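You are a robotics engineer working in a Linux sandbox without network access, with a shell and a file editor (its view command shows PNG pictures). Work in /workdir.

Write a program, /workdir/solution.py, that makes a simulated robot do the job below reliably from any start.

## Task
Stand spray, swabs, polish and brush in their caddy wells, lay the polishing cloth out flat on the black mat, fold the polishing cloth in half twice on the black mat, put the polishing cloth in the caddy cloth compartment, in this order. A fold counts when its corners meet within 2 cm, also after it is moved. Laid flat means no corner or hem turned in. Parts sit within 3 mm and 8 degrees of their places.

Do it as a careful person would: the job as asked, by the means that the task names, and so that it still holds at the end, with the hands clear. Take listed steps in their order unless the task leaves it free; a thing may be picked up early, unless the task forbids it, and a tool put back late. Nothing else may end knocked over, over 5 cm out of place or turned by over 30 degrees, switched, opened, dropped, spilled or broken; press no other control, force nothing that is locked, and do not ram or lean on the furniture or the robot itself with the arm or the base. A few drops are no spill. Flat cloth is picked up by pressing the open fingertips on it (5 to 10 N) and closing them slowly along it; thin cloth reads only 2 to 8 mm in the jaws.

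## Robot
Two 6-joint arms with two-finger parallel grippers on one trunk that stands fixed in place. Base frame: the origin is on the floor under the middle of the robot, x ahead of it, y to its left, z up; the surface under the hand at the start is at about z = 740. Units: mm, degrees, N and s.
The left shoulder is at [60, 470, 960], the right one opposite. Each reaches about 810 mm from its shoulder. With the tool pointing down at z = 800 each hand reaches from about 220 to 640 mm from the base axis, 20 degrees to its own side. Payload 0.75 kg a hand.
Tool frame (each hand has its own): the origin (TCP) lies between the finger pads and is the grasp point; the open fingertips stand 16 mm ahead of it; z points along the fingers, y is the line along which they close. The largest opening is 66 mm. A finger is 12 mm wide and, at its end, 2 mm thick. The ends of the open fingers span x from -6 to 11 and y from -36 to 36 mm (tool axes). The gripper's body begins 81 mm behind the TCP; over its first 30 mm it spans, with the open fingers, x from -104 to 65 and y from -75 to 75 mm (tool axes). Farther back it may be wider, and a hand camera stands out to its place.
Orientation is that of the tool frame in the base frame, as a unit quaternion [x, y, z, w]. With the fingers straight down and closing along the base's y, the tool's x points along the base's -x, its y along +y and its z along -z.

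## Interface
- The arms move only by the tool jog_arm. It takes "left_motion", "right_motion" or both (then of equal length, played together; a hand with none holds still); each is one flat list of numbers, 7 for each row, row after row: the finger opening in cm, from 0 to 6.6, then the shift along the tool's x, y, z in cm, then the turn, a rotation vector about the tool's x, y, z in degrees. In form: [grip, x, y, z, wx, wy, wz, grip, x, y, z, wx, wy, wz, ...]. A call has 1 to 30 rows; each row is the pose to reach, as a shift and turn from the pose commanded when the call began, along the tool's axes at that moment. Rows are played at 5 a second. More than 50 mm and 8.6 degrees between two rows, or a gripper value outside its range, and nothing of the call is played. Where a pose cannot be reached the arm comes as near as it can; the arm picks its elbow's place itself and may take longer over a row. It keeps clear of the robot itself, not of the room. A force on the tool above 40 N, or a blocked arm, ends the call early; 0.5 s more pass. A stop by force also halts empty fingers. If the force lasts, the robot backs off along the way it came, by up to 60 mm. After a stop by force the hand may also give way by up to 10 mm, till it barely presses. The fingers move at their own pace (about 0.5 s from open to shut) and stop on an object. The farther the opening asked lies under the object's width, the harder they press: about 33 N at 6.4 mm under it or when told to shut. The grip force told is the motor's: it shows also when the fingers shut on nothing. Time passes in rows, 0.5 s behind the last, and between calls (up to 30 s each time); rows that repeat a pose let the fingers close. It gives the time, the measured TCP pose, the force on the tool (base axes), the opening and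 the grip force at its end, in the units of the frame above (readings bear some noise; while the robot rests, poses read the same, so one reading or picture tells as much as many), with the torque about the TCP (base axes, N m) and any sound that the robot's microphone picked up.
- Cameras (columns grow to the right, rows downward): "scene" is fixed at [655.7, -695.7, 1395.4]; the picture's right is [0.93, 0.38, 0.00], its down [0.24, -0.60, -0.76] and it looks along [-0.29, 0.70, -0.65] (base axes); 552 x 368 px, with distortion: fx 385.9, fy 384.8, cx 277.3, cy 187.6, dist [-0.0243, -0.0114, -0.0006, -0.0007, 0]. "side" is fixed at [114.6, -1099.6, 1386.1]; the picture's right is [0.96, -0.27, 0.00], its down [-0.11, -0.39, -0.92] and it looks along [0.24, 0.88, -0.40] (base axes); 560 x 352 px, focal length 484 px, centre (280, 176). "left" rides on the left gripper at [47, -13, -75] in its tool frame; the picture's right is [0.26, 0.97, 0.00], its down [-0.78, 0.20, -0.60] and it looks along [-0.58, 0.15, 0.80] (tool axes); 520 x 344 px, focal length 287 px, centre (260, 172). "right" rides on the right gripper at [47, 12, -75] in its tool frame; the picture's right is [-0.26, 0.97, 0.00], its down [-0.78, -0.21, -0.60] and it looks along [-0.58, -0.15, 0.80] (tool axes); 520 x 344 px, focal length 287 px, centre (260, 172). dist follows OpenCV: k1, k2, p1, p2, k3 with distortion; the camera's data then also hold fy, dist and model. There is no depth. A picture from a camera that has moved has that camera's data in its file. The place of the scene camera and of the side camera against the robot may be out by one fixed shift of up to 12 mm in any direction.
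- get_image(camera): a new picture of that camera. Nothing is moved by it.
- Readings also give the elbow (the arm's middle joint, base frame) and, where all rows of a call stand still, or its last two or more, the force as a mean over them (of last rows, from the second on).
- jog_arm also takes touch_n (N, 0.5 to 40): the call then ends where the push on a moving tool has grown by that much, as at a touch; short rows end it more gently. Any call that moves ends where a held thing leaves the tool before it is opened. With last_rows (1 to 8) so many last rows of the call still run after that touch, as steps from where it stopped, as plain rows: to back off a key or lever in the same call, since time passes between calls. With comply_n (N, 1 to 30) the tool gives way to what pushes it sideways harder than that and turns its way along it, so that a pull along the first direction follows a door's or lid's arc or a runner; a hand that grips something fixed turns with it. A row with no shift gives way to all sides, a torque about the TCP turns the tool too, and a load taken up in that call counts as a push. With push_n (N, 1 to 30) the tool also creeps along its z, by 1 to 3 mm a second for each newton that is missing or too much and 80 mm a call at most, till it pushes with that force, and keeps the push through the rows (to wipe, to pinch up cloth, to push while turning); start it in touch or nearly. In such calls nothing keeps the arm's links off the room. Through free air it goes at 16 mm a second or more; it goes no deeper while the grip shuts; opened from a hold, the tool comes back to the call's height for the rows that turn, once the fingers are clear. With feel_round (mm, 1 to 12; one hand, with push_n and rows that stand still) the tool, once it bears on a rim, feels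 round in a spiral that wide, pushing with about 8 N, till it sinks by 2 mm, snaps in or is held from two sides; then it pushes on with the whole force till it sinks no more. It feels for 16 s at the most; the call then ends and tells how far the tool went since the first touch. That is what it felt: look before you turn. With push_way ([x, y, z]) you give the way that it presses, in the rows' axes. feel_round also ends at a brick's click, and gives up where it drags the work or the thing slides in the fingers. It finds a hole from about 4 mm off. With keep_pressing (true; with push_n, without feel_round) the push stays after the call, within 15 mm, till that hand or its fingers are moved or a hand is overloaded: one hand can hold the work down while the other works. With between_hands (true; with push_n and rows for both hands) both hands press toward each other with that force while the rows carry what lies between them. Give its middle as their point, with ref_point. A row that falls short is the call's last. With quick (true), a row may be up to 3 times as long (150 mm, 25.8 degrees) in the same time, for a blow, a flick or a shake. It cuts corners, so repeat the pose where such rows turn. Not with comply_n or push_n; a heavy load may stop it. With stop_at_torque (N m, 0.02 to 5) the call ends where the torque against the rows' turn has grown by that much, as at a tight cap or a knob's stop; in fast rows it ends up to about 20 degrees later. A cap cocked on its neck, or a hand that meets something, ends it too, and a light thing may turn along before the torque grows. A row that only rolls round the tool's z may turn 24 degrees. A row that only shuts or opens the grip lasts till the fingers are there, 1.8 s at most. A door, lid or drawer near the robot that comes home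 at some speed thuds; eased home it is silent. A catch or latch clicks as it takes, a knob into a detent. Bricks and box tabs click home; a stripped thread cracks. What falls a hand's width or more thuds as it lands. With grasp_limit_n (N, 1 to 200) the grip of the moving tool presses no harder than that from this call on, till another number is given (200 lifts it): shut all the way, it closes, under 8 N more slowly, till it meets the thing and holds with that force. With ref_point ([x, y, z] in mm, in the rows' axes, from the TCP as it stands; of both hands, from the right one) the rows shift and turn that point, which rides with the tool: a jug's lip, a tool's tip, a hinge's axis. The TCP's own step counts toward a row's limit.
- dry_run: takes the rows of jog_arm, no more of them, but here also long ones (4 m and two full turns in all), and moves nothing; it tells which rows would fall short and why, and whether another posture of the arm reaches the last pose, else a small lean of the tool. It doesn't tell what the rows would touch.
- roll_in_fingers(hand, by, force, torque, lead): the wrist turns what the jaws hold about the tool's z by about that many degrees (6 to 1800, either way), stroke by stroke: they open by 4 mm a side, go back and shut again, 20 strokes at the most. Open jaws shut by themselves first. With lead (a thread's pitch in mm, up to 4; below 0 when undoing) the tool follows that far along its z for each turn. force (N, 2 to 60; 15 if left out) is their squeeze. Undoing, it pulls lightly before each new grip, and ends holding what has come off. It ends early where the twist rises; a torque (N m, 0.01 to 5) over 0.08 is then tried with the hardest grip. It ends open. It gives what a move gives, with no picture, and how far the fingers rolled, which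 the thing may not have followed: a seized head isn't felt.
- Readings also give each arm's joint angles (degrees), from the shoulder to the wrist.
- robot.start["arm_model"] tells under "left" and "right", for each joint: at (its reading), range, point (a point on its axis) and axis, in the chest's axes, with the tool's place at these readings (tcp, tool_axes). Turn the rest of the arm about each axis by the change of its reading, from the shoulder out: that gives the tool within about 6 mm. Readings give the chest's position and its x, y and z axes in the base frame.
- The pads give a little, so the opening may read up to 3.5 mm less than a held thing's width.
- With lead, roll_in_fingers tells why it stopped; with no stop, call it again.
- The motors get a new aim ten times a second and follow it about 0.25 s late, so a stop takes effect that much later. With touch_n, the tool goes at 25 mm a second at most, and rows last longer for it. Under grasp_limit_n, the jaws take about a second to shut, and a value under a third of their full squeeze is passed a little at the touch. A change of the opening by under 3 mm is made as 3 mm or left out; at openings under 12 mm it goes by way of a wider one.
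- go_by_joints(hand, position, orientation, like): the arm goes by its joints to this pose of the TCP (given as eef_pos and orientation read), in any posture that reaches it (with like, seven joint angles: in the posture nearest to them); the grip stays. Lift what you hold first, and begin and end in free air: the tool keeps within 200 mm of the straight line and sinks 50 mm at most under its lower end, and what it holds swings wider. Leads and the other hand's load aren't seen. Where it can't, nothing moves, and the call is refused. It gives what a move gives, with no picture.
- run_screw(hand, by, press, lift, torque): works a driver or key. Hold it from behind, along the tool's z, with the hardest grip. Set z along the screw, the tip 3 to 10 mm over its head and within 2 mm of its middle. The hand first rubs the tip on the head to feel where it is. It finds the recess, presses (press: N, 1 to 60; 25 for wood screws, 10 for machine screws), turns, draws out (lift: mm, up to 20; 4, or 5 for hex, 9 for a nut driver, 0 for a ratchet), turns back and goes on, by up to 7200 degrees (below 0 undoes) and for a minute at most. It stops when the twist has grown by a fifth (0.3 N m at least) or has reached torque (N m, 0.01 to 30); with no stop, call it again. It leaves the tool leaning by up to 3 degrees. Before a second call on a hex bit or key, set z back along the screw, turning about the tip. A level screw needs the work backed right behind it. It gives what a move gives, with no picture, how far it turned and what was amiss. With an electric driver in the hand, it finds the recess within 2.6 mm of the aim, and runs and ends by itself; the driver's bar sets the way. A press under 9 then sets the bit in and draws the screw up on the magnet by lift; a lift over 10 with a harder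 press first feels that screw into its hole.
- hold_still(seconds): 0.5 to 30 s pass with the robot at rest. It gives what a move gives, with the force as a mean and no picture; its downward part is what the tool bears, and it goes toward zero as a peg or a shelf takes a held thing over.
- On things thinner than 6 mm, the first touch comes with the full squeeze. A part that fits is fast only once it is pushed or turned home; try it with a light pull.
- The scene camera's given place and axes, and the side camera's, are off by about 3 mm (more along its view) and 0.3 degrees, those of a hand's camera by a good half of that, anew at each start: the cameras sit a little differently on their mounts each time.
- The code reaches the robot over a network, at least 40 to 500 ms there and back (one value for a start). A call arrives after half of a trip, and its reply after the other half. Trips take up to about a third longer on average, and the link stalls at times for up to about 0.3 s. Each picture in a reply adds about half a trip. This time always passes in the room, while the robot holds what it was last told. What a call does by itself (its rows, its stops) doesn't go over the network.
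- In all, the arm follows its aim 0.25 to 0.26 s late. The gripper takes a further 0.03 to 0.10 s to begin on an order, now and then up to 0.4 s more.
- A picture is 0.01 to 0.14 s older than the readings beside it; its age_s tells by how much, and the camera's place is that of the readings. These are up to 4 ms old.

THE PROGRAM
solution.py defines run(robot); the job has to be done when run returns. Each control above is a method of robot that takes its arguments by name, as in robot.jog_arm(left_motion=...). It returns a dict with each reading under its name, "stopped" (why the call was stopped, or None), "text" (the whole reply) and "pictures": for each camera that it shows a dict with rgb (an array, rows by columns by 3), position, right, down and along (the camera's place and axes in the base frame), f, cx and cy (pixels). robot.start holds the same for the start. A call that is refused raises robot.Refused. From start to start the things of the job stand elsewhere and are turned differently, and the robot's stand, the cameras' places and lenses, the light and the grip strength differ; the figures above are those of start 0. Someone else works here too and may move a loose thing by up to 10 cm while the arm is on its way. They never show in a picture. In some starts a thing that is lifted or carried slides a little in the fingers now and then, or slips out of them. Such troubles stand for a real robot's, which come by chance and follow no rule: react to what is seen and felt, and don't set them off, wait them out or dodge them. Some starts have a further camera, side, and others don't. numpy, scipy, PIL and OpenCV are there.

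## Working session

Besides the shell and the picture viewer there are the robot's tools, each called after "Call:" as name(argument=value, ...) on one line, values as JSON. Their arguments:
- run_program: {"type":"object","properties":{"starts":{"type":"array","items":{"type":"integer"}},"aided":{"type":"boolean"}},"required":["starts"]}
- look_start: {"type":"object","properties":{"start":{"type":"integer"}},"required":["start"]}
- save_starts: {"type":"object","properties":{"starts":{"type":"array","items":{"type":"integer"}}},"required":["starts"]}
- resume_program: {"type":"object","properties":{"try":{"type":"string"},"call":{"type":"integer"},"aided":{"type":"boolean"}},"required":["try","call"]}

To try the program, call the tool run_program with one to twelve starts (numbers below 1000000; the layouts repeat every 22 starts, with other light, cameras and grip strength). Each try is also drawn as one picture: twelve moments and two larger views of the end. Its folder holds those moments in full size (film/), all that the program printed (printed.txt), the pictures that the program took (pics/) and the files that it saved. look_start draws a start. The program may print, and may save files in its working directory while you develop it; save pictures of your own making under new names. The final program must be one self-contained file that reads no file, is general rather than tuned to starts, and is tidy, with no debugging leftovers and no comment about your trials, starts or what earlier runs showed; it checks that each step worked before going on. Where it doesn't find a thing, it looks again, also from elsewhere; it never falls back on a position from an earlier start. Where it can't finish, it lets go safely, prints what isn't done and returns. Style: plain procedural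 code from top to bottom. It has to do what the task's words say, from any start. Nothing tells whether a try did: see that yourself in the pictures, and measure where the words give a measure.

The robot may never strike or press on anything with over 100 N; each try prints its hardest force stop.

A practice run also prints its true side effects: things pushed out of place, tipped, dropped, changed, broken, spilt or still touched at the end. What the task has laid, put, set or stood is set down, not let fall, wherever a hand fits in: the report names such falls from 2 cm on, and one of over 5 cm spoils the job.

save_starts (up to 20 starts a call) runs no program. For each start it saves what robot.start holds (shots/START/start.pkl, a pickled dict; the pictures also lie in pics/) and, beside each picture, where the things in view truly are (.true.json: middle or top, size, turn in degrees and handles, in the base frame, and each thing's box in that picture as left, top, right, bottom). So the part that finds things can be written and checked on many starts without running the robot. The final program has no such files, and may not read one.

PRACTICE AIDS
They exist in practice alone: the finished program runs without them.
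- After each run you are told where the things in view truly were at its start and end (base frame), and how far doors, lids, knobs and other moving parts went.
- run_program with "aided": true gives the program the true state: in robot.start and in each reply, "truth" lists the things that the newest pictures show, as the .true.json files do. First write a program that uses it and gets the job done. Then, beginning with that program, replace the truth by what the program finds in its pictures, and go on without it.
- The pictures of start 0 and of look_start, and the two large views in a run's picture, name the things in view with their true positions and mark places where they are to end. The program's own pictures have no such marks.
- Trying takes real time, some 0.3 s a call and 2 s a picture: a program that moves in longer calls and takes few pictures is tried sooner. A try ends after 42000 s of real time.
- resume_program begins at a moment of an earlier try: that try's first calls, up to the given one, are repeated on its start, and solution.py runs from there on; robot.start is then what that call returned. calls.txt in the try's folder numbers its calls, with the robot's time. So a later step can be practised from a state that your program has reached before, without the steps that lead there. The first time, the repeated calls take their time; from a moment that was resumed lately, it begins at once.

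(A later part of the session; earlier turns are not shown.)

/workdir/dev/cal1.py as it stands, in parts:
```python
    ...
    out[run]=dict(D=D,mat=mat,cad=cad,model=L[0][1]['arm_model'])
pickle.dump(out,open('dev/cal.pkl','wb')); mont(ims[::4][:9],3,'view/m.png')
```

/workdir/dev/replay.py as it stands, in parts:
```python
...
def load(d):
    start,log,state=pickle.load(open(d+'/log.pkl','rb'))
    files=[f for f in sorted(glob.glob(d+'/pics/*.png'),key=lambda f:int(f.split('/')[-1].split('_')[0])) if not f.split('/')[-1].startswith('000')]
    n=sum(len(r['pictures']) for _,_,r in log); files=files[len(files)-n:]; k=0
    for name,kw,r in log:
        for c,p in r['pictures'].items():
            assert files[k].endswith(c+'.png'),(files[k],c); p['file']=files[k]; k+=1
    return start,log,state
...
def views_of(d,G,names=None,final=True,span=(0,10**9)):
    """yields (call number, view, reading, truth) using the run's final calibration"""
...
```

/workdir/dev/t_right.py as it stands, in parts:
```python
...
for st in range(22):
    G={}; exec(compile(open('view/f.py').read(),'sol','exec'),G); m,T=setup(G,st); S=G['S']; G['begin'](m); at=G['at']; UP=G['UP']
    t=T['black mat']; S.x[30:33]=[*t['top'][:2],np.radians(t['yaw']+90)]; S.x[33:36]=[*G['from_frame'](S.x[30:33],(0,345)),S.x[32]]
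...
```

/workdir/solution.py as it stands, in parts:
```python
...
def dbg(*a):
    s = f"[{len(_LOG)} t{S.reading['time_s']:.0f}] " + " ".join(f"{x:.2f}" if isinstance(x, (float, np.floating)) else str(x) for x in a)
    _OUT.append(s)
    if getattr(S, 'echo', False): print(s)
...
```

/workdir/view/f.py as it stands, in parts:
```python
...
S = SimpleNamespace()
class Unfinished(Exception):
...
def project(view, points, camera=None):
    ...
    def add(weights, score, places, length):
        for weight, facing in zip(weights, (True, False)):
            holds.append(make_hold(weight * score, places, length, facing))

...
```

Call:
run_program(starts=[22044,22045,22046,22048,22049,22051,22054,22055,22057,22058,22060,22063], aided=true)

```text
start 22044: the program ran to its end; ended at 935 s after 760 calls; force stops 2, the hardest at 54 N; side effects: none; picture: runs/061_start22044/film.png
truly, at the start (base frame, mm): spray bottle middle [293.0, 143.0, 791.0], turned 93.0 degrees; swab tube middle [340.0, 249.0, 781.0], turned -36.0 degrees; polish bottle middle [308.0, 427.0, 777.0], turned 44.0 degrees; lens brush middle [363.0, 410.0, 780.0], turned -122.0 degrees; polishing cloth middle [544.0, -66.0, 756.0], its own corners [[564.0, 45.0, 741.0], [556.0, -48.0, 741.0], [621.0, -171.0, 745.0], [433.0, -35.0, 741.0]], 31% lying open; black mat top [479.0, -76.0, 740.0], turned -93.0 degrees; caddy cloth compartment top [495.0, 229.0, 744.0], turned -93.0 degrees; disc care caddy middle [497.0, 269.0, 753.0], turned -93.0 degrees
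truly, at the end (base frame, mm): spray bottle middle [576.0, 364.0, 795.0], turned 144.0 degrees; swab tube middle [527.0, 367.0, 785.0], turned -46.0 degrees; polish bottle middle [299.0, 2.0, 752.0], turned 133.0 degrees; lens brush middle [434.0, 371.0, 784.0], turned 122.0 degrees; polishing cloth middle [544.0, -66.0, 756.0], its own corners [[564.0, 45.0, 741.0], [556.0, -48.0, 741.0], [621.0, -171.0, 745.0], [433.0, -35.0, 741.0]], 31% lying open; black mat top [479.0, -76.0, 740.0], turned -93.0 degrees; caddy cloth compartment top [495.0, 229.0, 744.0], turned -93.0 degrees; disc care caddy middle [497.0, 269.0, 753.0], turned -93.0 degrees

start 22045: the program ran to its end; ended at 867 s after 829 calls; force stops 2, the hardest at 45 N; side effects: none; picture: runs/061_start22045/film.png
truly, at the start (base frame, mm): spray bottle middle [348.0, 228.0, 791.0], turned -139.0 degrees; swab tube middle [366.0, 93.0, 781.0], turned 29.0 degrees; polish bottle middle [323.0, 313.0, 777.0], turned 102.0 degrees; lens brush middle [309.0, 403.0, 780.0], turned -59.0 degrees; polishing cloth middle [595.0, -124.0, 753.0], its own corners [[610.0, -9.0, 741.0], [605.0, -108.0, 741.0], [636.0, -265.0, 741.0], [472.0, -119.0, 741.0]], 35% lying open; black mat top [494.0, -73.0, 740.0], turned -94.0 degrees; caddy cloth compartment top [515.0, 232.0, 744.0], turned -94.0 degrees; disc care caddy middle [517.0, 272.0, 753.0], turned -94.0 degrees
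truly, at the end (base frame, mm): spray bottle middle [599.0, 366.0, 795.0], turned 7.0 degrees; swab tube middle [547.0, 370.0, 785.0], turned 77.0 degrees; polish bottle middle [333.0, -12.0, 752.0], turned -29.0 degrees; lens brush middle [310.0, 407.0, 780.0], turned -32.0 degrees; polishing cloth middle [595.0, -124.0, 753.0], its own corners [[610.0, -9.0, 741.0], [605.0, -108.0, 741.0], [636.0, -265.0, 741.0], [472.0, -119.0, 741.0]], 35% lying open; black mat top [494.0, -73.0, 740.0], turned -94.0 degrees; caddy cloth compartment top [515.0, 232.0, 744.0], turned -94.0 degrees; disc care caddy middle [517.0, 272.0, 753.0], turned -94.0 degrees

start 22046: the program ran to its end; ended at 972 s after 768 calls; force stops 1, the hardest at 47 N; side effects: none; picture: runs/061_start22046/film.png
truly, at the start (base frame, mm): spray bottle middle [320.0, 141.0, 791.0], turned 13.0 degrees; swab tube middle [345.0, 429.0, 781.0], turned -164.0 degrees; polish bottle middle [362.0, 231.0, 777.0], turned -114.0 degrees; lens brush middle [348.0, 370.0, 780.0], turned -121.0 degrees; polishing cloth middle [557.0, -151.0, 754.0], its own corners [[552.0, -34.0, 741.0], [571.0, -123.0, 742.0], [655.0, -274.0, 741.0], [438.0, -162.0, 741.0]], 34% lying open; black mat top [496.0, -123.0, 740.0], turned -96.0 degrees; caddy cloth compartment top [527.0, 181.0, 744.0], turned -96.0 degrees; disc care caddy middle [531.0, 220.0, 753.0], turned -96.0 degrees
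truly, at the end (base frame, mm): spray bottle middle [615.0, 311.0, 795.0], turned -29.0 degrees; swab tube middle [566.0, 317.0, 785.0], turned 161.0 degrees; polish bottle middle [517.0, 322.0, 781.0], turned -85.0 degrees; lens brush middle [322.0, -11.0, 749.0], turned -30.0 degrees; polishing cloth middle [557.0, -151.0, 754.0], its own corners [[552.0, -34.0, 741.0], [571.0, -123.0, 742.0], [655.0, -274.0, 741.0], [438.0, -162.0, 741.0]], 34% lying open; black mat top [496.0, -123.0, 740.0], turned -96.0 degrees; caddy cloth compartment top [527.0, 180.0, 744.0], turned -96.0 degrees; disc care caddy middle [531.0, 220.0, 753.0], turned -96.0 degrees

start 22048: the program ran to its end; ended at 973 s after 804 calls; force stops 2, the hardest at 54 N; side effects: none; picture: runs/061_start22048/film.png
truly, at the start (base frame, mm): spray bottle middle [294.0, 294.0, 791.0], turned 152.0 degrees; swab tube middle [308.0, 6.0, 781.0], turned 15.0 degrees; polish bottle middle [260.0, 459.0, 777.0], turned 154.0 degrees; lens brush middle [265.0, 347.0, 780.0], turned -115.0 degrees; polishing cloth middle [503.0, -26.0, 754.0], its own corners [[482.0, 83.0, 741.0], [496.0, -14.0, 742.0], [603.0, -148.0, 741.0], [393.0, -39.0, 743.0]], 34% lying open; black mat top [486.0, -12.0, 740.0], turned -83.0 degrees; caddy cloth compartment top [449.0, 292.0, 744.0], turned -83.0 degrees; disc care caddy middle [444.0, 331.0, 753.0], turned -83.0 degrees
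truly, at the end (base frame, mm): spray bottle middle [505.0, 438.0, 795.0], turned -164.0 degrees; swab tube middle [295.0, 51.0, 753.0], turned -45.0 degrees; polish bottle middle [388.0, 110.0, 752.0], turned -60.0 degrees; lens brush middle [265.0, 347.0, 780.0], turned -115.0 degrees; polishing cloth middle [503.0, -26.0, 754.0], its own corners [[482.0, 83.0, 741.0], [496.0, -14.0, 742.0], [603.0, -148.0, 741.0], [393.0, -39.0, 743.0]], 34% lying open; black mat top [486.0, -12.0, 740.0], turned -83.0 degrees; caddy cloth compartment top [449.0, 292.0, 744.0], turned -83.0 degrees; disc care caddy middle [444.0, 331.0, 753.0], turned -83.0 degrees

start 22049: the program ran to its end; ended at 2752 s after 1647 calls; force stops 1, the hardest at 47 N; side effects: care swabs on the floor; picture: runs/061_start22049/film.png
truly, at the start (base frame, mm): spray bottle middle [334.0, 16.0, 791.0], turned 15.0 degrees; swab tube middle [288.0, 275.0, 781.0], turned -70.0 degrees; polish bottle middle [366.0, 105.0, 777.0], turned 125.0 degrees; lens brush middle [316.0, 476.0, 780.0], turned -75.0 degrees; polishing cloth middle [453.0, -148.0, 754.0], its own corners [[407.0, -35.0, 741.0], [458.0, -112.0, 741.0], [595.0, -231.0, 741.0], [347.0, -209.0, 741.0]], 36% lying open; black mat top [413.0, -41.0, 740.0], turned -92.0 degrees; caddy cloth compartment top [422.0, 264.0, 744.0], turned -92.0 degrees; disc care caddy middle [424.0, 304.0, 753.0], turned -92.0 degrees
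truly, at the end (base frame, mm): spray bottle middle [249.0, -5.0, 756.0], turned -51.0 degrees; swab tube middle [292.0, -44.0, 13.0], turned -87.0 degrees; polish bottle middle [388.0, 84.0, 752.0], turned 53.0 degrees; lens brush middle [316.0, 476.0, 780.0], turned -75.0 degrees; polishing cloth middle [453.0, -148.0, 754.0], its own corners [[407.0, -35.0, 741.0], [458.0, -112.0, 741.0], [595.0, -231.0, 741.0], [347.0, -209.0, 741.0]], 36% lying open; black mat top [413.0, -41.0, 740.0], turned -92.0 degrees; caddy cloth compartment top [422.0, 264.0, 744.0], turned -92.0 degrees; disc care caddy middle [424.0, 304.0, 753.0], turned -92.0 degrees

start 22051: the program ran to its end; ended at 842 s after 754 calls; force stops 0; side effects: none; picture: runs/061_start22051/film.png
truly, at the start (base frame, mm): spray bottle middle [363.0, 90.0, 791.0], turned 99.0 degrees; swab tube middle [296.0, 154.0, 781.0], turned -126.0 degrees; polish bottle middle [328.0, 336.0, 777.0], turned 17.0 degrees; lens brush middle [328.0, 419.0, 780.0], turned -91.0 degrees; polishing cloth middle [528.0, -193.0, 753.0], its own corners [[525.0, -74.0, 741.0], [539.0, -170.0, 741.0], [633.0, -315.0, 741.0], [415.0, -202.0, 741.0]], 34% lying open; black mat top [487.0, -75.0, 740.0], turned -92.0 degrees; caddy cloth compartment top [498.0, 230.0, 744.0], turned -92.0 degrees; disc care caddy middle [500.0, 270.0, 753.0], turned -92.0 degrees
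truly, at the end (base frame, mm): spray bottle middle [578.0, 366.0, 795.0], turned -134.0 degrees; swab tube middle [527.0, 368.0, 785.0], turned -76.0 degrees; polish bottle middle [52.0, 175.0, 58.0], turned 51.0 degrees; lens brush middle [329.0, 428.0, 780.0], turned -82.0 degrees; polishing cloth middle [528.0, -193.0, 753.0], its own corners [[525.0, -74.0, 741.0], [539.0, -170.0, 741.0], [633.0, -315.0, 741.0], [415.0, -202.0, 741.0]], 34% lying open; black mat top [487.0, -75.0, 740.0], turned -92.0 degrees; caddy cloth compartment top [499.0, 230.0, 744.0], turned -92.0 degrees; disc care caddy middle [500.0, 270.0, 753.0], turned -92.0 degrees

start 22054: the program ran to its end; ended at 1590 s after 840 calls; force stops 0; side effects: care brush on the floor; picture: runs/061_start22054/film.png
truly, at the start (base frame, mm): spray bottle middle [405.0, 45.0, 791.0], turned -75.0 degrees; swab tube middle [369.0, -42.0, 781.0], turned -133.0 degrees; polish bottle middle [325.0, 430.0, 777.0], turned -161.0 degrees; lens brush middle [437.0, 420.0, 780.0], turned -86.0 degrees; polishing cloth middle [497.0, -122.0, 755.0], its own corners [[472.0, -15.0, 741.0], [507.0, -93.0, 741.0], [601.0, -238.0, 741.0], [385.0, -130.0, 741.0]], 34% lying open; black mat top [438.0, -108.0, 740.0], turned -96.0 degrees; caddy cloth compartment top [471.0, 196.0, 744.0], turned -96.0 degrees; disc care caddy middle [475.0, 235.0, 753.0], turned -96.0 degrees
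truly, at the end (base frame, mm): spray bottle middle [307.0, 35.0, 756.0], turned -47.0 degrees; swab tube middle [510.0, 331.0, 785.0], turned -83.0 degrees; polish bottle middle [463.0, 337.0, 781.0], turned -157.0 degrees; lens brush middle [380.0, 533.0, 9.0], turned -80.0 degrees; polishing cloth middle [497.0, -122.0, 755.0], its own corners [[472.0, -15.0, 741.0], [507.0, -93.0, 741.0], [601.0, -238.0, 741.0], [385.0, -130.0, 741.0]], 34% lying open; black mat top [438.0, -108.0, 740.0], turned -96.0 degrees; caddy cloth compartment top [471.0, 196.0, 744.0], turned -96.0 degrees; disc care caddy middle [475.0, 235.0, 753.0], turned -96.0 degrees

start 22055: the program ran to its end; ended at 953 s after 851 calls; force stops 2, the hardest at 47 N; side effects: none; picture: runs/061_start22055/film.png
truly, at the start (base frame, mm): spray bottle middle [332.0, 174.0, 791.0], turned 32.0 degrees; swab tube middle [333.0, 430.0, 781.0], turned -113.0 degrees; polish bottle middle [333.0, 301.0, 777.0], turned -166.0 degrees; lens brush middle [298.0, 376.0, 780.0], turned -84.0 degrees; polishing cloth middle [520.0, -192.0, 753.0], its own corners [[526.0, -79.0, 741.0], [533.0, -176.0, 741.0], [573.0, -352.0, 741.0], [392.0, -190.0, 741.0]], 37% lying open; black mat top [471.0, -85.0, 740.0], turned -93.0 degrees; caddy cloth compartment top [489.0, 220.0, 744.0], turned -93.0 degrees; disc care caddy middle [492.0, 260.0, 753.0], turned -93.0 degrees
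truly, at the end (base frame, mm): spray bottle middle [571.0, 355.0, 795.0], turned 29.0 degrees; swab tube middle [522.0, 358.0, 785.0], turned -146.0 degrees; polish bottle middle [283.0, -30.0, 752.0], turned 146.0 degrees; lens brush middle [429.0, 363.0, 784.0], turned 165.0 degrees; polishing cloth middle [520.0, -192.0, 753.0], its own corners [[526.0, -79.0, 741.0], [533.0, -176.0, 741.0], [573.0, -352.0, 741.0], [392.0, -190.0, 741.0]], 37% lying open; black mat top [471.0, -85.0, 740.0], turned -93.0 degrees; caddy cloth compartment top [490.0, 220.0, 744.0], turned -93.0 degrees; disc care caddy middle [492.0, 260.0, 753.0], turned -93.0 degrees

start 22057: the program ran to its end; ended at 2787 s after 1598 calls; force stops 1, the hardest at 49 N; side effects: care swabs on the floor; picture: runs/061_start22057/film.png
truly, at the start (base frame, mm): spray bottle middle [346.0, 42.0, 791.0], turned -160.0 degrees; swab tube middle [275.0, 399.0, 781.0], turned 40.0 degrees; polish bottle middle [273.0, 318.0, 777.0], turned -141.0 degrees; lens brush middle [314.0, 243.0, 780.0], turned -124.0 degrees; polishing cloth middle [583.0, -101.0, 754.0], its own corners [[564.0, 12.0, 741.0], [593.0, -72.0, 741.0], [689.0, -222.0, 741.0], [468.0, -112.0, 741.0]], 36% lying open; black mat top [480.0, -79.0, 740.0], turned -90.0 degrees; caddy cloth compartment top [482.0, 227.0, 744.0], turned -90.0 degrees; disc care caddy middle [482.0, 266.0, 753.0], turned -90.0 degrees
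truly, at the end (base frame, mm): spray bottle middle [557.0, 365.0, 795.0], turned -136.0 degrees; swab tube middle [-30.0, 475.0, 13.0], turned 77.0 degrees; polish bottle middle [296.0, -23.0, 752.0], turned 146.0 degrees; lens brush middle [314.0, 243.0, 780.0], turned -124.0 degrees; polishing cloth middle [583.0, -101.0, 754.0], its own corners [[564.0, 12.0, 741.0], [593.0, -72.0, 741.0], [689.0, -222.0, 741.0], [468.0, -112.0, 741.0]], 36% lying open; black mat top [480.0, -79.0, 740.0], turned -90.0 degrees; caddy cloth compartment top [482.0, 227.0, 744.0], turned -90.0 degrees; disc care caddy middle [482.0, 266.0, 753.0], turned -90.0 degrees

start 22058: the program ran to its end; ended at 1035 s after 953 calls; force stops 2, the hardest at 44 N; side effects: none; picture: runs/061_start22058/film.png
truly, at the start (base frame, mm): spray bottle middle [458.0, 37.0, 791.0], turned -168.0 degrees; swab tube middle [355.0, 422.0, 781.0], turned -36.0 degrees; polish bottle middle [343.0, 216.0, 777.0], turned -129.0 degrees; lens brush middle [317.0, 331.0, 780.0], turned -63.0 degrees; polishing cloth middle [591.0, -88.0, 756.0], its own corners [[531.0, 4.0, 741.0], [587.0, -75.0, 741.0], [705.0, -202.0, 741.0], [523.0, -101.0, 741.0]], 32% lying open; black mat top [483.0, -109.0, 740.0], turned -93.0 degrees; caddy cloth compartment top [501.0, 196.0, 744.0], turned -93.0 degrees; disc care caddy middle [503.0, 235.0, 753.0], turned -93.0 degrees
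truly, at the end (base frame, mm): spray bottle middle [584.0, 330.0, 795.0], turned -136.0 degrees; swab tube middle [534.0, 333.0, 785.0], turned 57.0 degrees; polish bottle middle [486.0, 336.0, 781.0], turned -91.0 degrees; lens brush middle [293.0, -24.0, 749.0], turned -32.0 degrees; polishing cloth middle [591.0, -88.0, 756.0], its own corners [[531.0, 4.0, 741.0], [587.0, -75.0, 741.0], [705.0, -202.0, 741.0], [523.0, -101.0, 741.0]], 32% lying open; black mat top [483.0, -109.0, 740.0], turned -93.0 degrees; caddy cloth compartment top [501.0, 196.0, 744.0], turned -93.0 degrees; disc care caddy middle [504.0, 235.0, 753.0], turned -93.0 degrees

start 22060: the program ran to its end; ended at 988 s after 864 calls; force stops 2, the hardest at 46 N; side effects: none; picture: runs/061_start22060/film.png
truly, at the start (base frame, mm): spray bottle middle [330.0, 233.0, 791.0], turned 69.0 degrees; swab tube middle [329.0, 68.0, 781.0], turned -58.0 degrees; polish bottle middle [317.0, 324.0, 777.0], turned 139.0 degrees; lens brush middle [268.0, 302.0, 780.0], turned -93.0 degrees; polishing cloth middle [500.0, -26.0, 756.0], its own corners [[456.0, 73.0, 741.0], [500.0, -6.0, 741.0], [612.0, -134.0, 741.0], [393.0, -34.0, 741.0]], 33% lying open; black mat top [504.0, -48.0, 740.0], turned -87.0 degrees; caddy cloth compartment top [487.0, 257.0, 744.0], turned -87.0 degrees; disc care caddy middle [485.0, 297.0, 753.0], turned -87.0 degrees
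truly, at the end (base frame, mm): spray bottle middle [553.0, 400.0, 795.0], turned 111.0 degrees; swab tube middle [504.0, 397.0, 785.0], turned 41.0 degrees; polish bottle middle [312.0, 40.0, 752.0], turned 138.0 degrees; lens brush middle [410.0, 392.0, 784.0], turned -166.0 degrees; polishing cloth middle [500.0, -26.0, 756.0], its own corners [[456.0, 73.0, 741.0], [500.0, -6.0, 741.0], [612.0, -134.0, 741.0], [393.0, -34.0, 741.0]], 33% lying open; black mat top [504.0, -48.0, 740.0], turned -87.0 degrees; caddy cloth compartment top [487.0, 257.0, 744.0], turned -87.0 degrees; disc care caddy middle [484.0, 296.0, 753.0], turned -87.0 degrees

start 22063: the program ran to its end; ended at 975 s after 850 calls; force stops 2, the hardest at 46 N; side effects: none; picture: runs/061_start22063/film.png
truly, at the start (base frame, mm): spray bottle middle [314.0, 316.0, 791.0], turned 150.0 degrees; swab tube middle [447.0, 64.0, 781.0], turned 145.0 degrees; polish bottle middle [337.0, 265.0, 777.0], turned 172.0 degrees; lens brush middle [419.0, 439.0, 780.0], turned -75.0 degrees; polishing cloth middle [475.0, -132.0, 755.0], its own corners [[468.0, -16.0, 741.0], [494.0, -99.0, 741.0], [571.0, -256.0, 741.0], [387.0, -138.0, 741.0]], 35% lying open; black mat top [463.0, -87.0, 740.0], turned -95.0 degrees; caddy cloth compartment top [491.0, 217.0, 744.0], turned -95.0 degrees; disc care caddy middle [494.0, 257.0, 753.0], turned -95.0 degrees
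truly, at the end (base frame, mm): spray bottle middle [577.0, 349.0, 795.0], turned 93.0 degrees; swab tube middle [528.0, 354.0, 785.0], turned -174.0 degrees; polish bottle middle [291.0, -24.0, 752.0], turned -49.0 degrees; lens brush middle [419.0, 439.0, 780.0], turned -75.0 degrees; polishing cloth middle [475.0, -132.0, 755.0], its own corners [[468.0, -16.0, 741.0], [494.0, -99.0, 741.0], [571.0, -256.0, 741.0], [387.0, -138.0, 741.0]], 35% lying open; black mat top [463.0, -87.0, 740.0], turned -95.0 degrees; caddy cloth compartment top [491.0, 217.0, 744.0], turned -95.0 degrees; disc care caddy middle [495.0, 257.0, 753.0], turned -95.0 degrees
```

```bash
cd /workdir; cp dev/final_060.py solution.py; cat > dev/sumr.py <<'E'
import sys,re
for d in sys.argv[1:]:
    print('==',d)
    for l in open(d+'/dbg.txt'):
        if 'TRY' in l or 'REPLY' in l:
            l=re.sub(r"\{'name': '[^']*', 'centre': (\[.*?\]), 'size'.*?'yaw': (.*?), 'tilt': (\d+).*?\}",r"T\1 y\2 t\3",l).replace('.0,',',').replace('.0]',']').replace('TRY ','')
            print(re.sub(r' +',' ',l.strip())[:150])
E
python3 dev/sumr.py runs/061_start22046 | head -90
```

```text
== runs/061_start22046
[51 t68] toppled spray T[364, 131, 756] y84.0 t90
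[65 t87] lying spray [362.6 129.1 756. ] -6.13 0.76 0.82 T[364, 131, 756] y84.0 t90
[66 t87] goal [350.7 130.4 756. ] [-186.1 0. ]
[80 t107] down [ 0.4 1.1 -0.2] [-13.4, 15.9, 25.7] T[364, 131, 756] y84.0 t90
[83 t111] grip 27.80 T[364, 132, 756] y84.0 t90
[84 t118] goal [310.2 -28.4 756. ] [-120.5 0. ]
[95 t132] down [ 1. -2.6 -0.3] [4, -5.1, 14.3] T[317, -18, 756] y150.0 t90
[98 t137] grip 53.80 T[320, -19, 756] y150.0 t90
[103 t146] REspray None None T[320, -19, 756] y150.0 t90
[117 t165] lying spray [319. -23.4 756. ] 59.48 0.83 0.83 T[320, -19, 756] y150.0 t90
[118 t165] goal [316.3 -27.9 757.6] [-120.5 45.8]
[131 t182] down [ 3. -1.7 0.2] [-8.7, 13.5, 16] T[320, -19, 756] y150.0 t90
[134 t186] grip 29.40 T[323, -21, 756] y151.0 t90
[135 t186] REPLY stopped in row 8 (left hand): the held thing left the tool; the commanded pose is now the measured one ['heard: thud']
[138 t193] REspray None None T[318, -22, 756] y154.0 t90
[152 t214] lying spray [317.3 -26.2 756. ] 63.62 0.83 0.80 T[318, -22, 756] y154.0 t90
[153 t214] goal [315. -31. 757.6] [-116.4 45.8]
[167 t232] down [ 3.5 -1.8 0.4] [0.2, 7, 13.8] T[318, -22, 756] y154.0 t90
[170 t236] grip 29.40 T[320, -24, 756] y155.0 t90
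[171 t241] goal [312.3 -26.2 785.7] [ 37.1 -44.2]
[183 t257] down [ 2. -3.2 -3.2] [7.9, -7.3, 6.3] T[311, -29, 791] y-86.0 t1
[186 t262] grip 54.40 T[312, -28, 791] y-86.0 t0
[191 t274] REspray None None T[312, -28, 791] y-86.0 t0
[256 t354] toppled swabs T[360, 440, 781] y-162.0 t0
[363 t485] toppled brush T[380, 385, 749] y-67.0 t90
[377 t501] lying brush [368.9 377. 748.8] 22.45 0.83 0.56 T[380, 385, 749] y-67.0 t90
[378 t501] goal [359.6 373.1 756. ] [-157.5 0. ]
[390 t519] REPLY stopped in row 1 (left hand): the force on the tool passed its limit at 47 N (the readings are from after the stop); the commanded po
[391 t520] down [1.2 0.5 0.5] [-0.7, 0.9, 5.8] T[380, 385, 749] y-67.0 t90
[394 t524] grip 16.60 T[380, 383, 749] y-68.0 t90
[395 t531] goal [310.7 -28.4 756. ] [-120.5 0. ]
[408 t548] down [ 1.2 -3. -0.7] [3.9, -4.5, 14] T[322, -11, 749] y-30.0 t90
[411 t553] grip 39.40 T[322, -11, 749] y-30.0 t90
[416 t563] REbrush None None T[322, -11, 749] y-30.0 t90
[455 t607] REbrush None None T[322, -11, 749] y-30.0 t90
[484 t639] REbrush None None T[322, -11, 749] y-30.0 t90
[534 t696] REbrush None None T[322, -11, 749] y-30.0 t90
[582 t751] REbrush None None T[322, -11, 749] y-30.0 t90
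[621 t797] REbrush None None T[322, -11, 749] y-30.0 t90
[679 t867] REbrush None None T[322, -11, 749] y-30.0 t90
[718 t912] REbrush None None T[322, -11, 749] y-30.0 t90
[767 t968] REbrush None None T[322, -11, 749] y-30.0 t90
[767 t968] FAIL the brush would not go into its well
```

```bash
cd /workdir && python3 dev/sumr.py runs/061_start* | grep -v "goal\|None None" | sed 's/ y[-0-9.]* / /; s/stopped in row [0-9]* (left hand): //; s/the force on the tool passed its limit at/FORCE/; s/ (the readings.*//; s/; the commanded.*//; s/^\[\([0-9]*\) t[0-9]*\]/\1/' | awk '/down/{sub(/ T\[.*\] /," ")} /grip/{sub(/ T\[.*\] /," ")} {printf "%s%s", (/==|lying|toppled|FAIL/?"\n":" | "), $0}' | cut -c1-330
```

```text
== runs/061_start22044
94 toppled swabs T[333, 218, 753] t89
108 lying swabs [331.9 221.1 753. ] -101.32 0.83 0.80 T[333, 218, 753] t89 | 123 down [0.2 0.1 0.1] [-8.3, 8.5, 21] t89 | 126 grip 24.40 t89 | 141 down [ 1.7 -3.8 -1.2] [2.4, -2.9, 11.3] t2 | 144 grip 48.50 t0
220 toppled polish T[295, 391, 752] t90
234 lying polish [294.8 402.1 752. ] -100.13 0.75 0.48 T[295, 391, 752] t90 | 247 REPLY FORCE 54 N | 248 down [ 0.7 -0.6 -0.3] [-1.9, -2.4, 4.8] t90 | 251 grip 22.60 t90 | 266 down [ 2.7 -5.7 0.6] [4.6, -8, 11.5] t90 | 269 grip 46.60 t90
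581 FAIL the polish would not go into its well
598 toppled brush T[377, 353, 764] t66
612 lying brush [375.2 356.8 748.8] -5.47 0.83 0.68 T[377, 353, 764] t66 | 627 down [-0.3 0.2 -1. ] [-9.8, 6.5, 34.1] t66 | 628 REPLY FORCE 43 N | 630 grip 14.10 t67 | 645 down [ 0.3 0.3 -0.3] [-5.8, 9.5, 26.8] t68 | 648 grip 38.90 t90
667 lying brush [289.2 113. 748.8] 52.97 0.83 0.61 T[299, 123, 749] t90 | 682 down [ 1.3 -0.4 -0. ] [-6.2, 13.1, 24.3] t90 | 685 grip 16.60 t90 | 697 down [ 0.3 0.8 -13.2] [-8.9, 10, 3] t2 | 700 grip 39.60 t0
== runs/061_start22045
51 toppled spray T[295, 250, 756] t90
65 lying spray [295.6 246.5 756. ] 169.54 0.83 0.71 T[295, 250, 756] t90 | 80 down [ 0.9 0.8 -1.6] [-6.6, 8.6, 24.3] t90 | 83 grip 29.40 t90 | 96 down [ 1.5 -1.8 -1.7] [-2.2, 5, 15.1] t90 | 99 grip 53.20 t90
118 lying spray [317.7 117.8 756. ] 54.27 0.77 0.58 T[322, 126, 756] t90 | 132 down [ 2.2 -0.1 0.3] [-7.5, 11.9, 22.5] t90 | 135 grip 29.40 t90 | 147 down [ 0.7 -1.7 -7.1] [-10.3, 11.8, 8.3] t2 | 150 grip 54.20 t0
225 toppled swabs T[345, 80, 781] t0
298 toppled polish T[297, 341, 752] t90
312 lying polish [301.9 326.9 752. ] 109.09 0.71 0.55 T[297, 341, 752] t90 | 325 REPLY FORCE 45 N | 326 down [ 0.1 -0.2 0.7] [1.2, -1.1, 2.8] t90 | 329 grip 0.00 t90
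348 lying polish [341.6 266.1 752. ] 121.43 0.78 0.47 T[338, 274, 752] t90 | 361 REPLY FORCE 40 N | 362 down [0.3 0.3 0.7] [-1.6, -0.9, 2.3] t90 | 365 grip 22.00 t90 | 379 down [-1. 0.3 -0.7] [-7.2, 14.8, 11.9] t90 | 382 grip 46.20 t90
828 FAIL the polish would not go into its well
== runs/061_start22046
51 toppled spray T[364, 131, 756] t90
65 lying spray [362.6 129.1 756. ] -6.13 0.76 0.82 T[364, 131, 756] t90 | 80 down [ 0.4 1.1 -0.2] [-13.4, 15.9, 25.7] t90 | 83 grip 27.80 t90 | 95 down [ 1. -2.6 -0.3] [4, -5.1, 14.3] t90 | 98 grip 53.80 t90
117 lying spray [319. -23.4 756. ] 59.48 0.83 0.83 T[320, -19, 756] t90 | 131 down [ 3. -1.7 0.2] [-8.7, 13.5, 16] t90 | 134 grip 29.40 t90 | 135 REPLY the held thing left the tool
152 lying spray [317.3 -26.2 756. ] 63.62 0.83 0.80 T[318, -22, 756] t90 | 167 down [ 3.5 -1.8 0.4] [0.2, 7, 13.8] t90 | 170 grip 29.40 t90 | 183 down [ 2. -3.2 -3.2] [7.9, -7.3, 6.3] t1 | 186 grip 54.40 t0
256 toppled swabs T[360, 440, 781] t0
363 toppled brush T[380, 385, 749] t90
377 lying brush [368.9 377. 748.8] 22.45 0.83 0.56 T[380, 385, 749] t90 | 390 REPLY FORCE 47 N | 391 down [1.2 0.5 0.5] [-0.7, 0.9, 5.8] t90 | 394 grip 16.60 t90 | 408 down [ 1.2 -3. -0.7] [3.9, -4.5, 14] t90 | 411 grip 39.40 t90
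767 FAIL the brush would not go into its well
== runs/061_start22048
94 toppled swabs T[292, 34, 753] t89
108 lying swabs [289.9 29.2 753. ] 81.31 0.81 0.64 T[292, 34, 753] t89 | 123 down [ 1.1 -2. -0.2] [0.8, -1.9, 15.1] t89 | 126 grip 23.60 t90 | 139 down [0.6 1.3 0. ] [-3.4, 12.4, 15] t89 | 142 grip 47.90 t89
283 FAIL the swabs would not go into its well
301 toppled polish T[261, 425, 752] t90
315 lying polish [261.4 438.2 752. ] -82.01 0.74 0.47 T[261, 425, 752] t90 | 327 REPLY FORCE 51 N | 328 down [-1.9 0.4 -1.9] [0.8, -0.7, 1.8] t90 | 331 grip 22.00 t90 | 346 down [-0.8 0.3 -1.6] [-14.4, 15.9, 22.8] t90 | 348 REPLY FORCE 54 N | 349 grip 34.20 t90
803 FAIL the polish would not go into its well
== runs/061_start22049
52 toppled spray T[271, 42, 756] t90
66 lying spray [276.5 37.7 756. ] 158.20 0.82 0.82 T[271, 42, 756] t90 | 81 down [ 0.6 -1.4 0.5] [-4.4, 4.9, 19.1] t90 | 84 grip 27.40 t90 | 97 down [-0.7 0.7 -0.2] [-6.8, 19.3, 19.9] t90 | 99 REPLY FORCE 47 N | 100 grip 53.30 t90
241 FAIL the spray would not go into its well | 256 REPLY None ['heard: thud'] | 257 REPLY None ['heard: thud']
258 toppled swabs T[292, -44, 13] t89
717 FAIL the swabs would not go into its well
734 toppled polish T[388, 84, 752] t90
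1646 FAIL the polish would not go into its well
== runs/061_start22051
53 toppled spray T[302, 108, 756] t90
67 lying spray [308.3 109.4 756. ] 165.14 0.73 0.83 T[302, 108, 756] t90 | 83 down [ 0.6 -0.1 -0.9] [-9, 14.5, 21.2] t90 | 86 grip 28.30 t90 | 100 down [ 0.8 -1.7 -0.2] [-3.6, 7.9, 17.6] t90 | 103 grip 53.30 t90
122 lying spray [307.9 -21.6 756. ] 44.39 0.81 0.83 T[305, -22, 756] t90 | 137 down [ 0.8 -0.6 -0.5] [-5.2, 10.8, 15.3] t90 | 140 grip 29.40 t90 | 152 down [-0.2 -3.2 -1. ] [-3.2, 6.6, 12.3] t0 | 155 grip 54.40 t0 | 274 REPLY None ['heard: thud']
276 toppled polish T[52, 175, 58] t90
753 FAIL the polish would not go into its well
== runs/061_start22054
51 toppled spray T[460, 54, 756] t90
65 lying spray [423.9 52.9 756. ] 7.24 0.76 0.53 T[460, 54, 756] t90 | 80 down [-0.1 -0.6 -1.2] [-10.5, 11, 14.3] t90 | 83 grip 27.80 t90 | 96 down [ 0.5 -3.5 -0.9] [0.1, -3.7, 12.9] t90 | 99 grip 53.10 t90
244 FAIL the spray would not go into its well
263 toppled swabs T[358, -42, 781] t0 | 378 REPLY None ['heard: thud']
380 toppled brush T[380, 533, 9] t90
839 FAIL the brush would not go into its well
== runs/061_start22055
51 toppled spray T[327, 114, 756] t90
65 lying spray [329.5 118.2 756. ] -97.36 0.83 0.65 T[327, 114, 756] t90 | 80 down [0.2 0.6 0.3] [-6.5, 11.6, 16.3] t90 | 83 grip 29.60 t90 | 98 down [ 2. -1.7 -7.2] [-8.3, 12.1, 6.7] t1 | 101 grip 54.40 t0 | 149 REPLY it sank and bears again, or is held from two sides
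214 toppled polish T[306, 298, 752] t90
228 lying polish [309.5 293.8 752. ] -166.99 0.81 0.79 T[306, 298, 752] t90 | 241 REPLY FORCE 43 N | 242 down [-0.2 -0.8 0.7] [-0.9, 0.5, 1.3] t90 | 245 grip 22.60 t90 | 259 down [-0.2 -1.7 0.3] [-6.9, 13.9, 15.9] t90 | 262 grip 45.90 t90
674 FAIL the polish would not go into its well
691 toppled brush T[337, 362, 749] t90
705 lying brush [324.2 363. 748.8] -20.98 0.83 0.62 T[337, 362, 749] t90 | 718 REPLY FORCE 47 N | 719 down [-0.2 -0.1 1.1] [0, 0.8, 2.4] t90 | 722 grip 16.60 t90 | 737 down [ 1.2 -2.5 0.6] [-0.1, 2.1, 20.7] t90 | 740 grip 38.50 t90
759 lying brush [299.8 89.3 748.8] 48.40 0.83 0.52 T[305, 100, 749] t90 | 774 down [ 1.1 -1.2 0.8] [-6.5, 10.6, 20.4] t90 | 777 grip 16.60 t90 | 790 down [-0. -0.3 -9.2] [5.3, -5.3, 3.2] t1 | 793 grip 39.60 t0 | 842 REPLY None ['the left tool went since the first touch: [1.3, -0.2, -0.8]']
== runs/061_start22057
51 toppled spray T[321, 129, 756] t90
65 lying spray [326.7 127.6 756. ] 164.80 0.77 0.80 T[321, 129, 756] t90 | 80 down [ 0.7 -1.3 0.5] [-8, 9.2, 26.5] t90 | 83 grip 27.70 t90 | 95 down [-0.1 -0.4 0.9] [-7.4, 19.1, 20.3] t90 | 98 grip 54.30 t90
117 lying spray [295.7 -29.6 756. ] 57.49 0.83 0.80 T[293, -27, 756] t90 | 132 down [ 2. -1.6 1. ] [-6.8, 14.6, 18] t90 | 135 grip 29.30 t90 | 148 down [ 1.7 -4.1 -0.8] [7, -8.9, 7] t0 | 151 grip 54.30 t0 | 224 REPLY None ['heard: thud'] | 225 REPLY None ['heard: thud']
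227 toppled swabs T[-30, 475, 13] t89
686 FAIL the swabs would not go into its well
703 toppled polish T[297, 343, 752] t90
753 lying polish [288.3 337.7 752. ] 23.39 0.82 0.61 T[297, 343, 752] t90 | 766 REPLY FORCE 49 N | 767 down [-1. 0.3 0. ] [-0.6, 0.8, 1.1] t90 | 770 grip 22.40 t90 | 783 down [-1.2 -1.4 0.8] [-8.1, 17.7, 17.7] t90 | 786 grip 46.00 t90
1597 FAIL the polish would not go into its well
== runs/061_start22058
53 toppled spray T[402, 39, 756] t90
67 lying spray [407.6 39.9 756. ] 159.50 0.81 0.94 T[402, 39, 756] t90 | 82 down [-0.2 1.4 -0.5] [-14.5, 15.6, 15.7] t90 | 85 grip 27.60 t90 | 98 down [ 0.6 -0.1 0.6] [-7.9, 18.7, 17.2] t90 | 101 grip 53.60 t90
120 lying spray [302.3 -28.8 756. ] 57.78 0.82 0.80 T[298, -27, 756] t90 | 134 down [ 1.1 -0.4 0.4] [-10.8, 18.6, 19.9] t90 | 137 grip 29.40 t90 | 149 down [-0.8 -2.1 0.1] [-3.5, 8.5, 12.5] t0 | 152 grip 54.50 t0 | 202 REPLY None ['the left tool went since the first touch: [0.1, -0.4, -0.8]']
238 toppled swabs T[304, 409, 753] t89
252 lying swabs [310.9 409.3 753. ] -169.31 0.79 0.80 T[304, 409, 753] t89 | 264 REPLY FORCE 42 N | 265 down [-1.1 1.1 -0.1] [-3.7, 0.8, 0.3] t89 | 268 grip 23.70 t90 | 282 down [ 0.3 -1.1 0.8] [-4.5, 7.4, 15.5] t90 | 285 grip 47.60 t89
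304 lying swabs [296.7 -35.7 753. ] 57.84 0.83 0.79 T[293, -34, 753] t89 | 318 down [ 2.1 -0.7 1. ] [-2.6, 10.5, 18.5] t89 | 321 grip 24.40 t89 | 333 down [ 2.2 -4.4 0.6] [0.1, 0, 10.2] t1 | 336 grip 48.30 t0
454 toppled brush T[281, 296, 749] t90
468 lying brush [287.3 296.3 748.8] -162.97 0.83 0.67 T[281, 296, 749] t90 | 481 REPLY FORCE 44 N | 482 down [0.5 0. 0. ] [-0.9, 2.2, 2.6] t90 | 485 grip 16.60 t90 | 499 down [ 0.8 -1.5 0.6] [2.1, -0.3, 17.3] t90 | 502 grip 39.10 t90
952 FAIL the brush would not go into its well
== runs/061_start22060 | 64 REPLY None ['the left tool went since the first touch: [-0.4, -0.5, -0.7]']
90 toppled swabs T[302, 98, 753] t89
104 lying swabs [303.7 96.9 753. ] 138.08 0.83 0.79 T[302, 98, 753] t89 | 119 down [ 0.5 -0.7 0.2] [-5, 9.6, 26.2] t89 | 122 grip 23.40 t90 | 135 down [-0.4 -0.7 -0. ] [-3, 4, 18.2] t90 | 138 grip 48.50 t89
157 lying swabs [307.9 41. 753. ] 48.32 0.83 0.82 T[308, 42, 753] t89 | 172 down [ 1.8 -0.5 0.3] [-6.2, 11.9, 18.4] t89 | 175 grip 24.40 t90 | 188 down [ 0.5 -1.4 -1. ] [-5.6, 6.4, 13.1] t2 | 191 grip 48.20 t0
268 toppled polish T[349, 336, 752] t90
282 lying polish [347.5 338.5 752. ] -41.95 0.76 0.77 T[349, 336, 752] t90 | 295 REPLY FORCE 40 N | 296 down [-1. 0.3 -0.1] [-2.4, -0.3, 3.5] t90 | 299 grip 22.40 t90 | 314 down [ 2.5 -5.6 0.3] [1.6, -4.4, 13.2] t90 | 317 grip 46.20 t90
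683 FAIL the polish would not go into its well
700 toppled brush T[285, 265, 749] t90
714 lying brush [279.5 275.1 748.8] -61.18 0.83 0.47 T[285, 265, 749] t90 | 728 REPLY FORCE 46 N | 729 down [-0.3 0.7 0. ] [0.4, -1.5, 6.8] t90 | 732 grip 16.50 t90 | 747 down [ 0.3 0.7 -0. ] [-11, 12.7, 31.7] t90 | 750 grip 39.60 t90
769 lying brush [291.6 184.8 748.8] -100.60 0.83 0.80 T[291, 183, 749] t90 | 785 down [ 0.6 -0.9 0.2] [-5.8, 8.4, 21.5] t90 | 788 grip 16.50 t90 | 802 down [ 0.9 -0.7 0.1] [-7.3, 7.8, 18.5] t2 | 805 grip 39.60 t0
== runs/061_start22063
51 toppled spray T[312, 274, 756] t90
65 lying spray [313.5 270.2 756. ] -111.19 0.82 0.74 T[312, 274, 756] t90
83 lying spray [316.3 277.5 756. ] -111.21 0.83 0.61 T[312, 274, 756] t90 | 95 REPLY FORCE 46 N | 96 down [ 2. -0.2 1.5] [1.8, -1.1, 0.1] t90 | 99 grip 29.30 t90 | 113 down [ 0.6 -2.5 0.3] [-3.5, 8.1, 12.8] t90 | 116 grip 52.60 t90
135 lying spray [308.8 11.2 756. ] 44.78 0.78 0.80 T[312, 18, 756] t90 | 150 down [ 3.2 -1.6 0.7] [6.4, 1.4, 14.4] t90 | 153 grip 29.40 t90 | 165 down [ 0.9 -0.9 -1.9] [-6.4, 11.8, 11.9] t0 | 168 grip 54.30 t0 | 217 REPLY it sank and bears again, or is held from two sides
284 toppled polish T[342, 232, 752] t90
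298 lying polish [335.1 239.2 752. ] -57.18 0.73 0.53 T[342, 232, 752] t90 | 312 down [0.8 1.8 1.2] [-11.3, 9.4, 36.1] t90 | 313 REPLY FORCE 40 N | 315 grip 22.40 t90 | 330 down [ 2. -4.4 0.5] [5.2, -7.8, 11.7] t90 | 333 grip 46.30 t90
849 FAIL the polish would not go into its well
```

```bash
cd /workdir && awk -F'[][ ]' '$2>=416 && $2<=490' runs/061_start22046/dbg.txt | cut -c1-120 | head -30
```

```text
[416 t563] RETRY brush None None {'name': 'lens brush', 'centre': [322.0, -11.0, 749.0], 'size': [18.0, 18.0, 80.0], 'ya
[428 t575] search brush False 0.82 [325. -14. 740.] [0. 0. 1.]
[430 t578] search brush False 0.78 [306. -36. 740.] [0. 0. 1.]
[430 t578] sight brush [305.6 -35.1 740. ] 0.11 [322.0, -11.0, 749.0]
[432 t580] search brush False 0.75 [305. -37. 740.] [0. 0. 1.]
[432 t580] sight brush [304.9 -38.3 740. ] 0.08 [322.0, -11.0, 749.0]
[435 t583] search brush False 0.78 [326. -13. 740.] [0. 0. 1.]
[435 t583] sight brush [324.8 -12.2 740. ] 0.12 [322.0, -11.0, 749.0]
[437 t585] search brush False 0.75 [307. -32. 740.] [0. 0. 1.]
[437 t585] sight brush [307.6 -32.5 740. ] 0.09 [322.0, -11.0, 749.0]
[439 t587] search brush False 0.75 [306. -36. 740.] [0. 0. 1.]
[439 t587] sight brush [304.8 -36.3 740. ] 0.08 [322.0, -11.0, 749.0]
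[442 t590] search brush False 0.79 [309. -42. 740.] [0. 0. 1.]
[442 t590] sight brush [308.2 -40.8 740. ] 0.17 [322.0, -11.0, 749.0]
[450 t600] grip brush 0.00 [-1.4  1.6 -1.6] 22.60
[455 t607] RETRY brush None None {'name': 'lens brush', 'centre': [322.0, -11.0, 749.0], 'size': [18.0, 18.0, 80.0], 'ya
[467 t620] search brush False 0.82 [325. -11. 740.] [0. 0. 1.]
[469 t623] search brush False 0.75 [306. -36. 740.] [0. 0. 1.]
[469 t623] sight brush [305.5 -38.4 740. ] 0.08 [322.0, -11.0, 749.0]
[471 t625] search brush False 0.74 [305. -37. 740.] [0. 0. 1.]
[471 t625] sight brush [304.3 -38.4 740. ] 0.15 [322.0, -11.0, 749.0]
[474 t628] search brush False 0.78 [326. -13. 740.] [0. 0. 1.]
[474 t628] sight brush [325.  -12.1 740. ] 0.12 [322.0, -11.0, 749.0]
[476 t630] search brush False 0.76 [307. -32. 740.] [0. 0. 1.]
[476 t630] sight brush [306.5 -32.9 740. ] 0.06 [322.0, -11.0, 749.0]
[478 t632] search brush False 0.75 [306. -36. 740.] [0. 0. 1.]
[478 t632] sight brush [305.1 -36.  740. ] 0.11 [322.0, -11.0, 749.0]
[481 t634] search brush False 0.79 [327. -12. 740.] [0. 0. 1.]
[481 t634] sight brush [325.  -11.8 740. ] 0.12 [322.0, -11.0, 749.0]
[484 t639] RETRY brush None None {'name': 'lens brush', 'centre': [322.0, -11.0, 749.0], 'size': [18.0, 18.0, 80.0], 'ya
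```

```bash
cd /workdir && cat dev/replay.py; cat runs/0[3-5]*/dbg.txt | grep " sight [spb]" | sed 's/.*sight \([a-z]*\) \[[^]]*\] \([0-9.]*\) .*/\1 \2/' | sort -k2 -n | awk '{a[NR]=$0} END{print NR; for(i=1;i<=25;i++) printf "%s, ", a[i]}'
```

```text
"""exec-able helpers: load a run's log and replay a program against it"""
import pickle,glob,cv2,numpy as np,sys
class EndOfLog(BaseException): pass
def load(d):
    start,log,state=pickle.load(open(d+'/log.pkl','rb'))
    files=[f for f in sorted(glob.glob(d+'/pics/*.png'),key=lambda f:int(f.split('/')[-1].split('_')[0])) if not f.split('/')[-1].startswith('000')]
    n=sum(len(r['pictures']) for _,_,r in log); files=files[len(files)-n:]; k=0
    for name,kw,r in log:
        for c,p in r['pictures'].items():
            assert files[k].endswith(c+'.png'),(files[k],c); p['file']=files[k]; k+=1
    return start,log,state
def rgb(p):
    if 'rgb' not in p: p=dict(p,rgb=cv2.imread(p['file'])[...,::-1].copy())
    return p
class Replay:
    class Refused(Exception): pass
    def __init__(s,d,stop=None): s.start,s.log,s.state=load(d); s.i=0; s.stop=stop or len(s.log)
    def __getattr__(s,name):
        def call(**kw):
            if s.i>=s.stop: raise EndOfLog
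            n,k,r=s.log[s.i]
            if n!=name or k.get('camera')!=kw.get('camera'): print('diverged at',s.i,n,name); raise EndOfLog
            s.i+=1; return dict(r,pictures={c:rgb(p) for c,p in r['pictures'].items()})
        return call
def views_of(d,G,names=None,final=True,span=(0,10**9)):
    """yields (call number, view, reading, truth) using the run's final calibration"""
    start,log,state=load(d); S=G['S']; G['begin'](G['SimpleNamespace'](start=start))
    S.caddy_known=True
    for k in ('x','covariance','calibrated','balance'):
        if k in state: setattr(S,k,state[k])
    for i,(n,kw,r) in enumerate(log):
        if 'left_eef_pos' in r: S.reading=r
        for c,p in r['pictures'].items():
            if (names is None or c in names) and span[0]<=i+1<=span[1]: yield i+1,G['make_view'](c,rgb(p)),S.reading,{t['name']:t for t in r.get('truth',[])}
886
swabs 0.12, swabs 0.26, swabs 0.27, swabs 0.27, polish 0.29, polish 0.32, polish 0.33, swabs 0.33, swabs 0.33, swabs 0.35, swabs 0.36, swabs 0.36, swabs 0.38, swabs 0.38, swabs 0.39, swabs 0.42, swabs 0.44, swabs 0.44, swabs 0.45, polish 0.47, polish 0.48, swabs 0.48, spray 0.52, spray 0.56, polish 0.62, 
```

```bash
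cd /workdir && nproc && cat > dev/lie_data.py <<'E'
exec(open('dev/replay.py').read())
import re
from multiprocessing import Pool
N={'spray':'spray bottle','swabs':'swab tube','polish':'polish bottle','brush':'lens brush'}
def one(d):
    G={}; exec(open('view/f.py').read(),G); S=G['S']; groups=[]; seen={}; out=[]; T={}
    L=open(d+'/dbg.txt').read()
    close={int(a):b for a,b in re.findall(r'\[(\d+) t\d+\] (?:TRY lying|sight) (\w+)',L)}
    ends={int(a) for a in re.findall(r'\[(\d+) t\d+\] search',L)}-set(close)
    last=[]
    for i,v,r,t in views_of(d,G,['left'],span=(20,830)):
        S.filled=set(N); T.update(t); last=(last+[(i,v)])[-6:]
        for n in ([close[i]] if i in close else N if i in ends and last[0][0]==i-10 else []):
            a=T.get(N[n])
            if not a or a['foot_top_z'][0]>743 or a['centre'][2]<700: continue
            key=(n,i in close,tuple(np.round(np.array(a['centre'])/8)),a['tilt']>30); seen[key]=seen.get(key,0)+1
            if seen[key]<=(3 if i in close and a['tilt']>30 else 1):
                vs=[v] if i in close else [u for _,u in last]
                for u in vs:
                    if not hasattr(u,'fits'): G['calibrate'](u)
                out.append((d[-5:],i,n,a,vs))
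    pickle.dump((out,S.x),open('view/lie_%s.pkl'%d[-5:],'wb')); return len(out)
print(Pool(4).map(one,sorted(glob.glob('runs/061_*'))))
E
df -h /workdir | tail -1; OMP_NUM_THREADS=1 timeout 550 python3 dev/lie_data.py; du -ch view/lie_*.pkl | tail -1
cat > view/c.py <<'E'
import pickle,glob,cv2,numpy as np,sys
exec(open('view/f.py').read()); tiles=[]
for f in sorted(glob.glob('view/lie_*.pkl')):
    done=set()
    for d,i,n,a,vs in pickle.load(open(f,'rb'))[0]:
        if len(vs)==1 and a['tilt']>30 and n in('polish','brush') and (n,a['centre'][1]//30) not in done:
            done.add((n,a['centre'][1]//30)); v=vs[0]; px=project(v,np.array(a['centre'])); t=cv2.resize(cv2.getRectSubPix(v.raw[...,::-1].copy(),(150,150),tuple(map(float,px))),(240,240),interpolation=cv2.INTER_CUBIC)
            cv2.putText(t,f'{d} {i}',(3,14),0,.5,(0,0,255)); tiles.append(t)
tiles=tiles[:24]; tiles+=[tiles[0]*0]*(-len(tiles)%6); cv2.imwrite('view/m.png',np.vstack([np.hstack(tiles[i:i+6]) for i in range(0,len(tiles),6)]))
E
python3 view/c.py
```

```text
2
/dev/vda        252G   21G   61G  26% /
[24, 24, 24, 16, 15, 14, 15, 24, 16, 26, 26, 21]
3.2G	total
```

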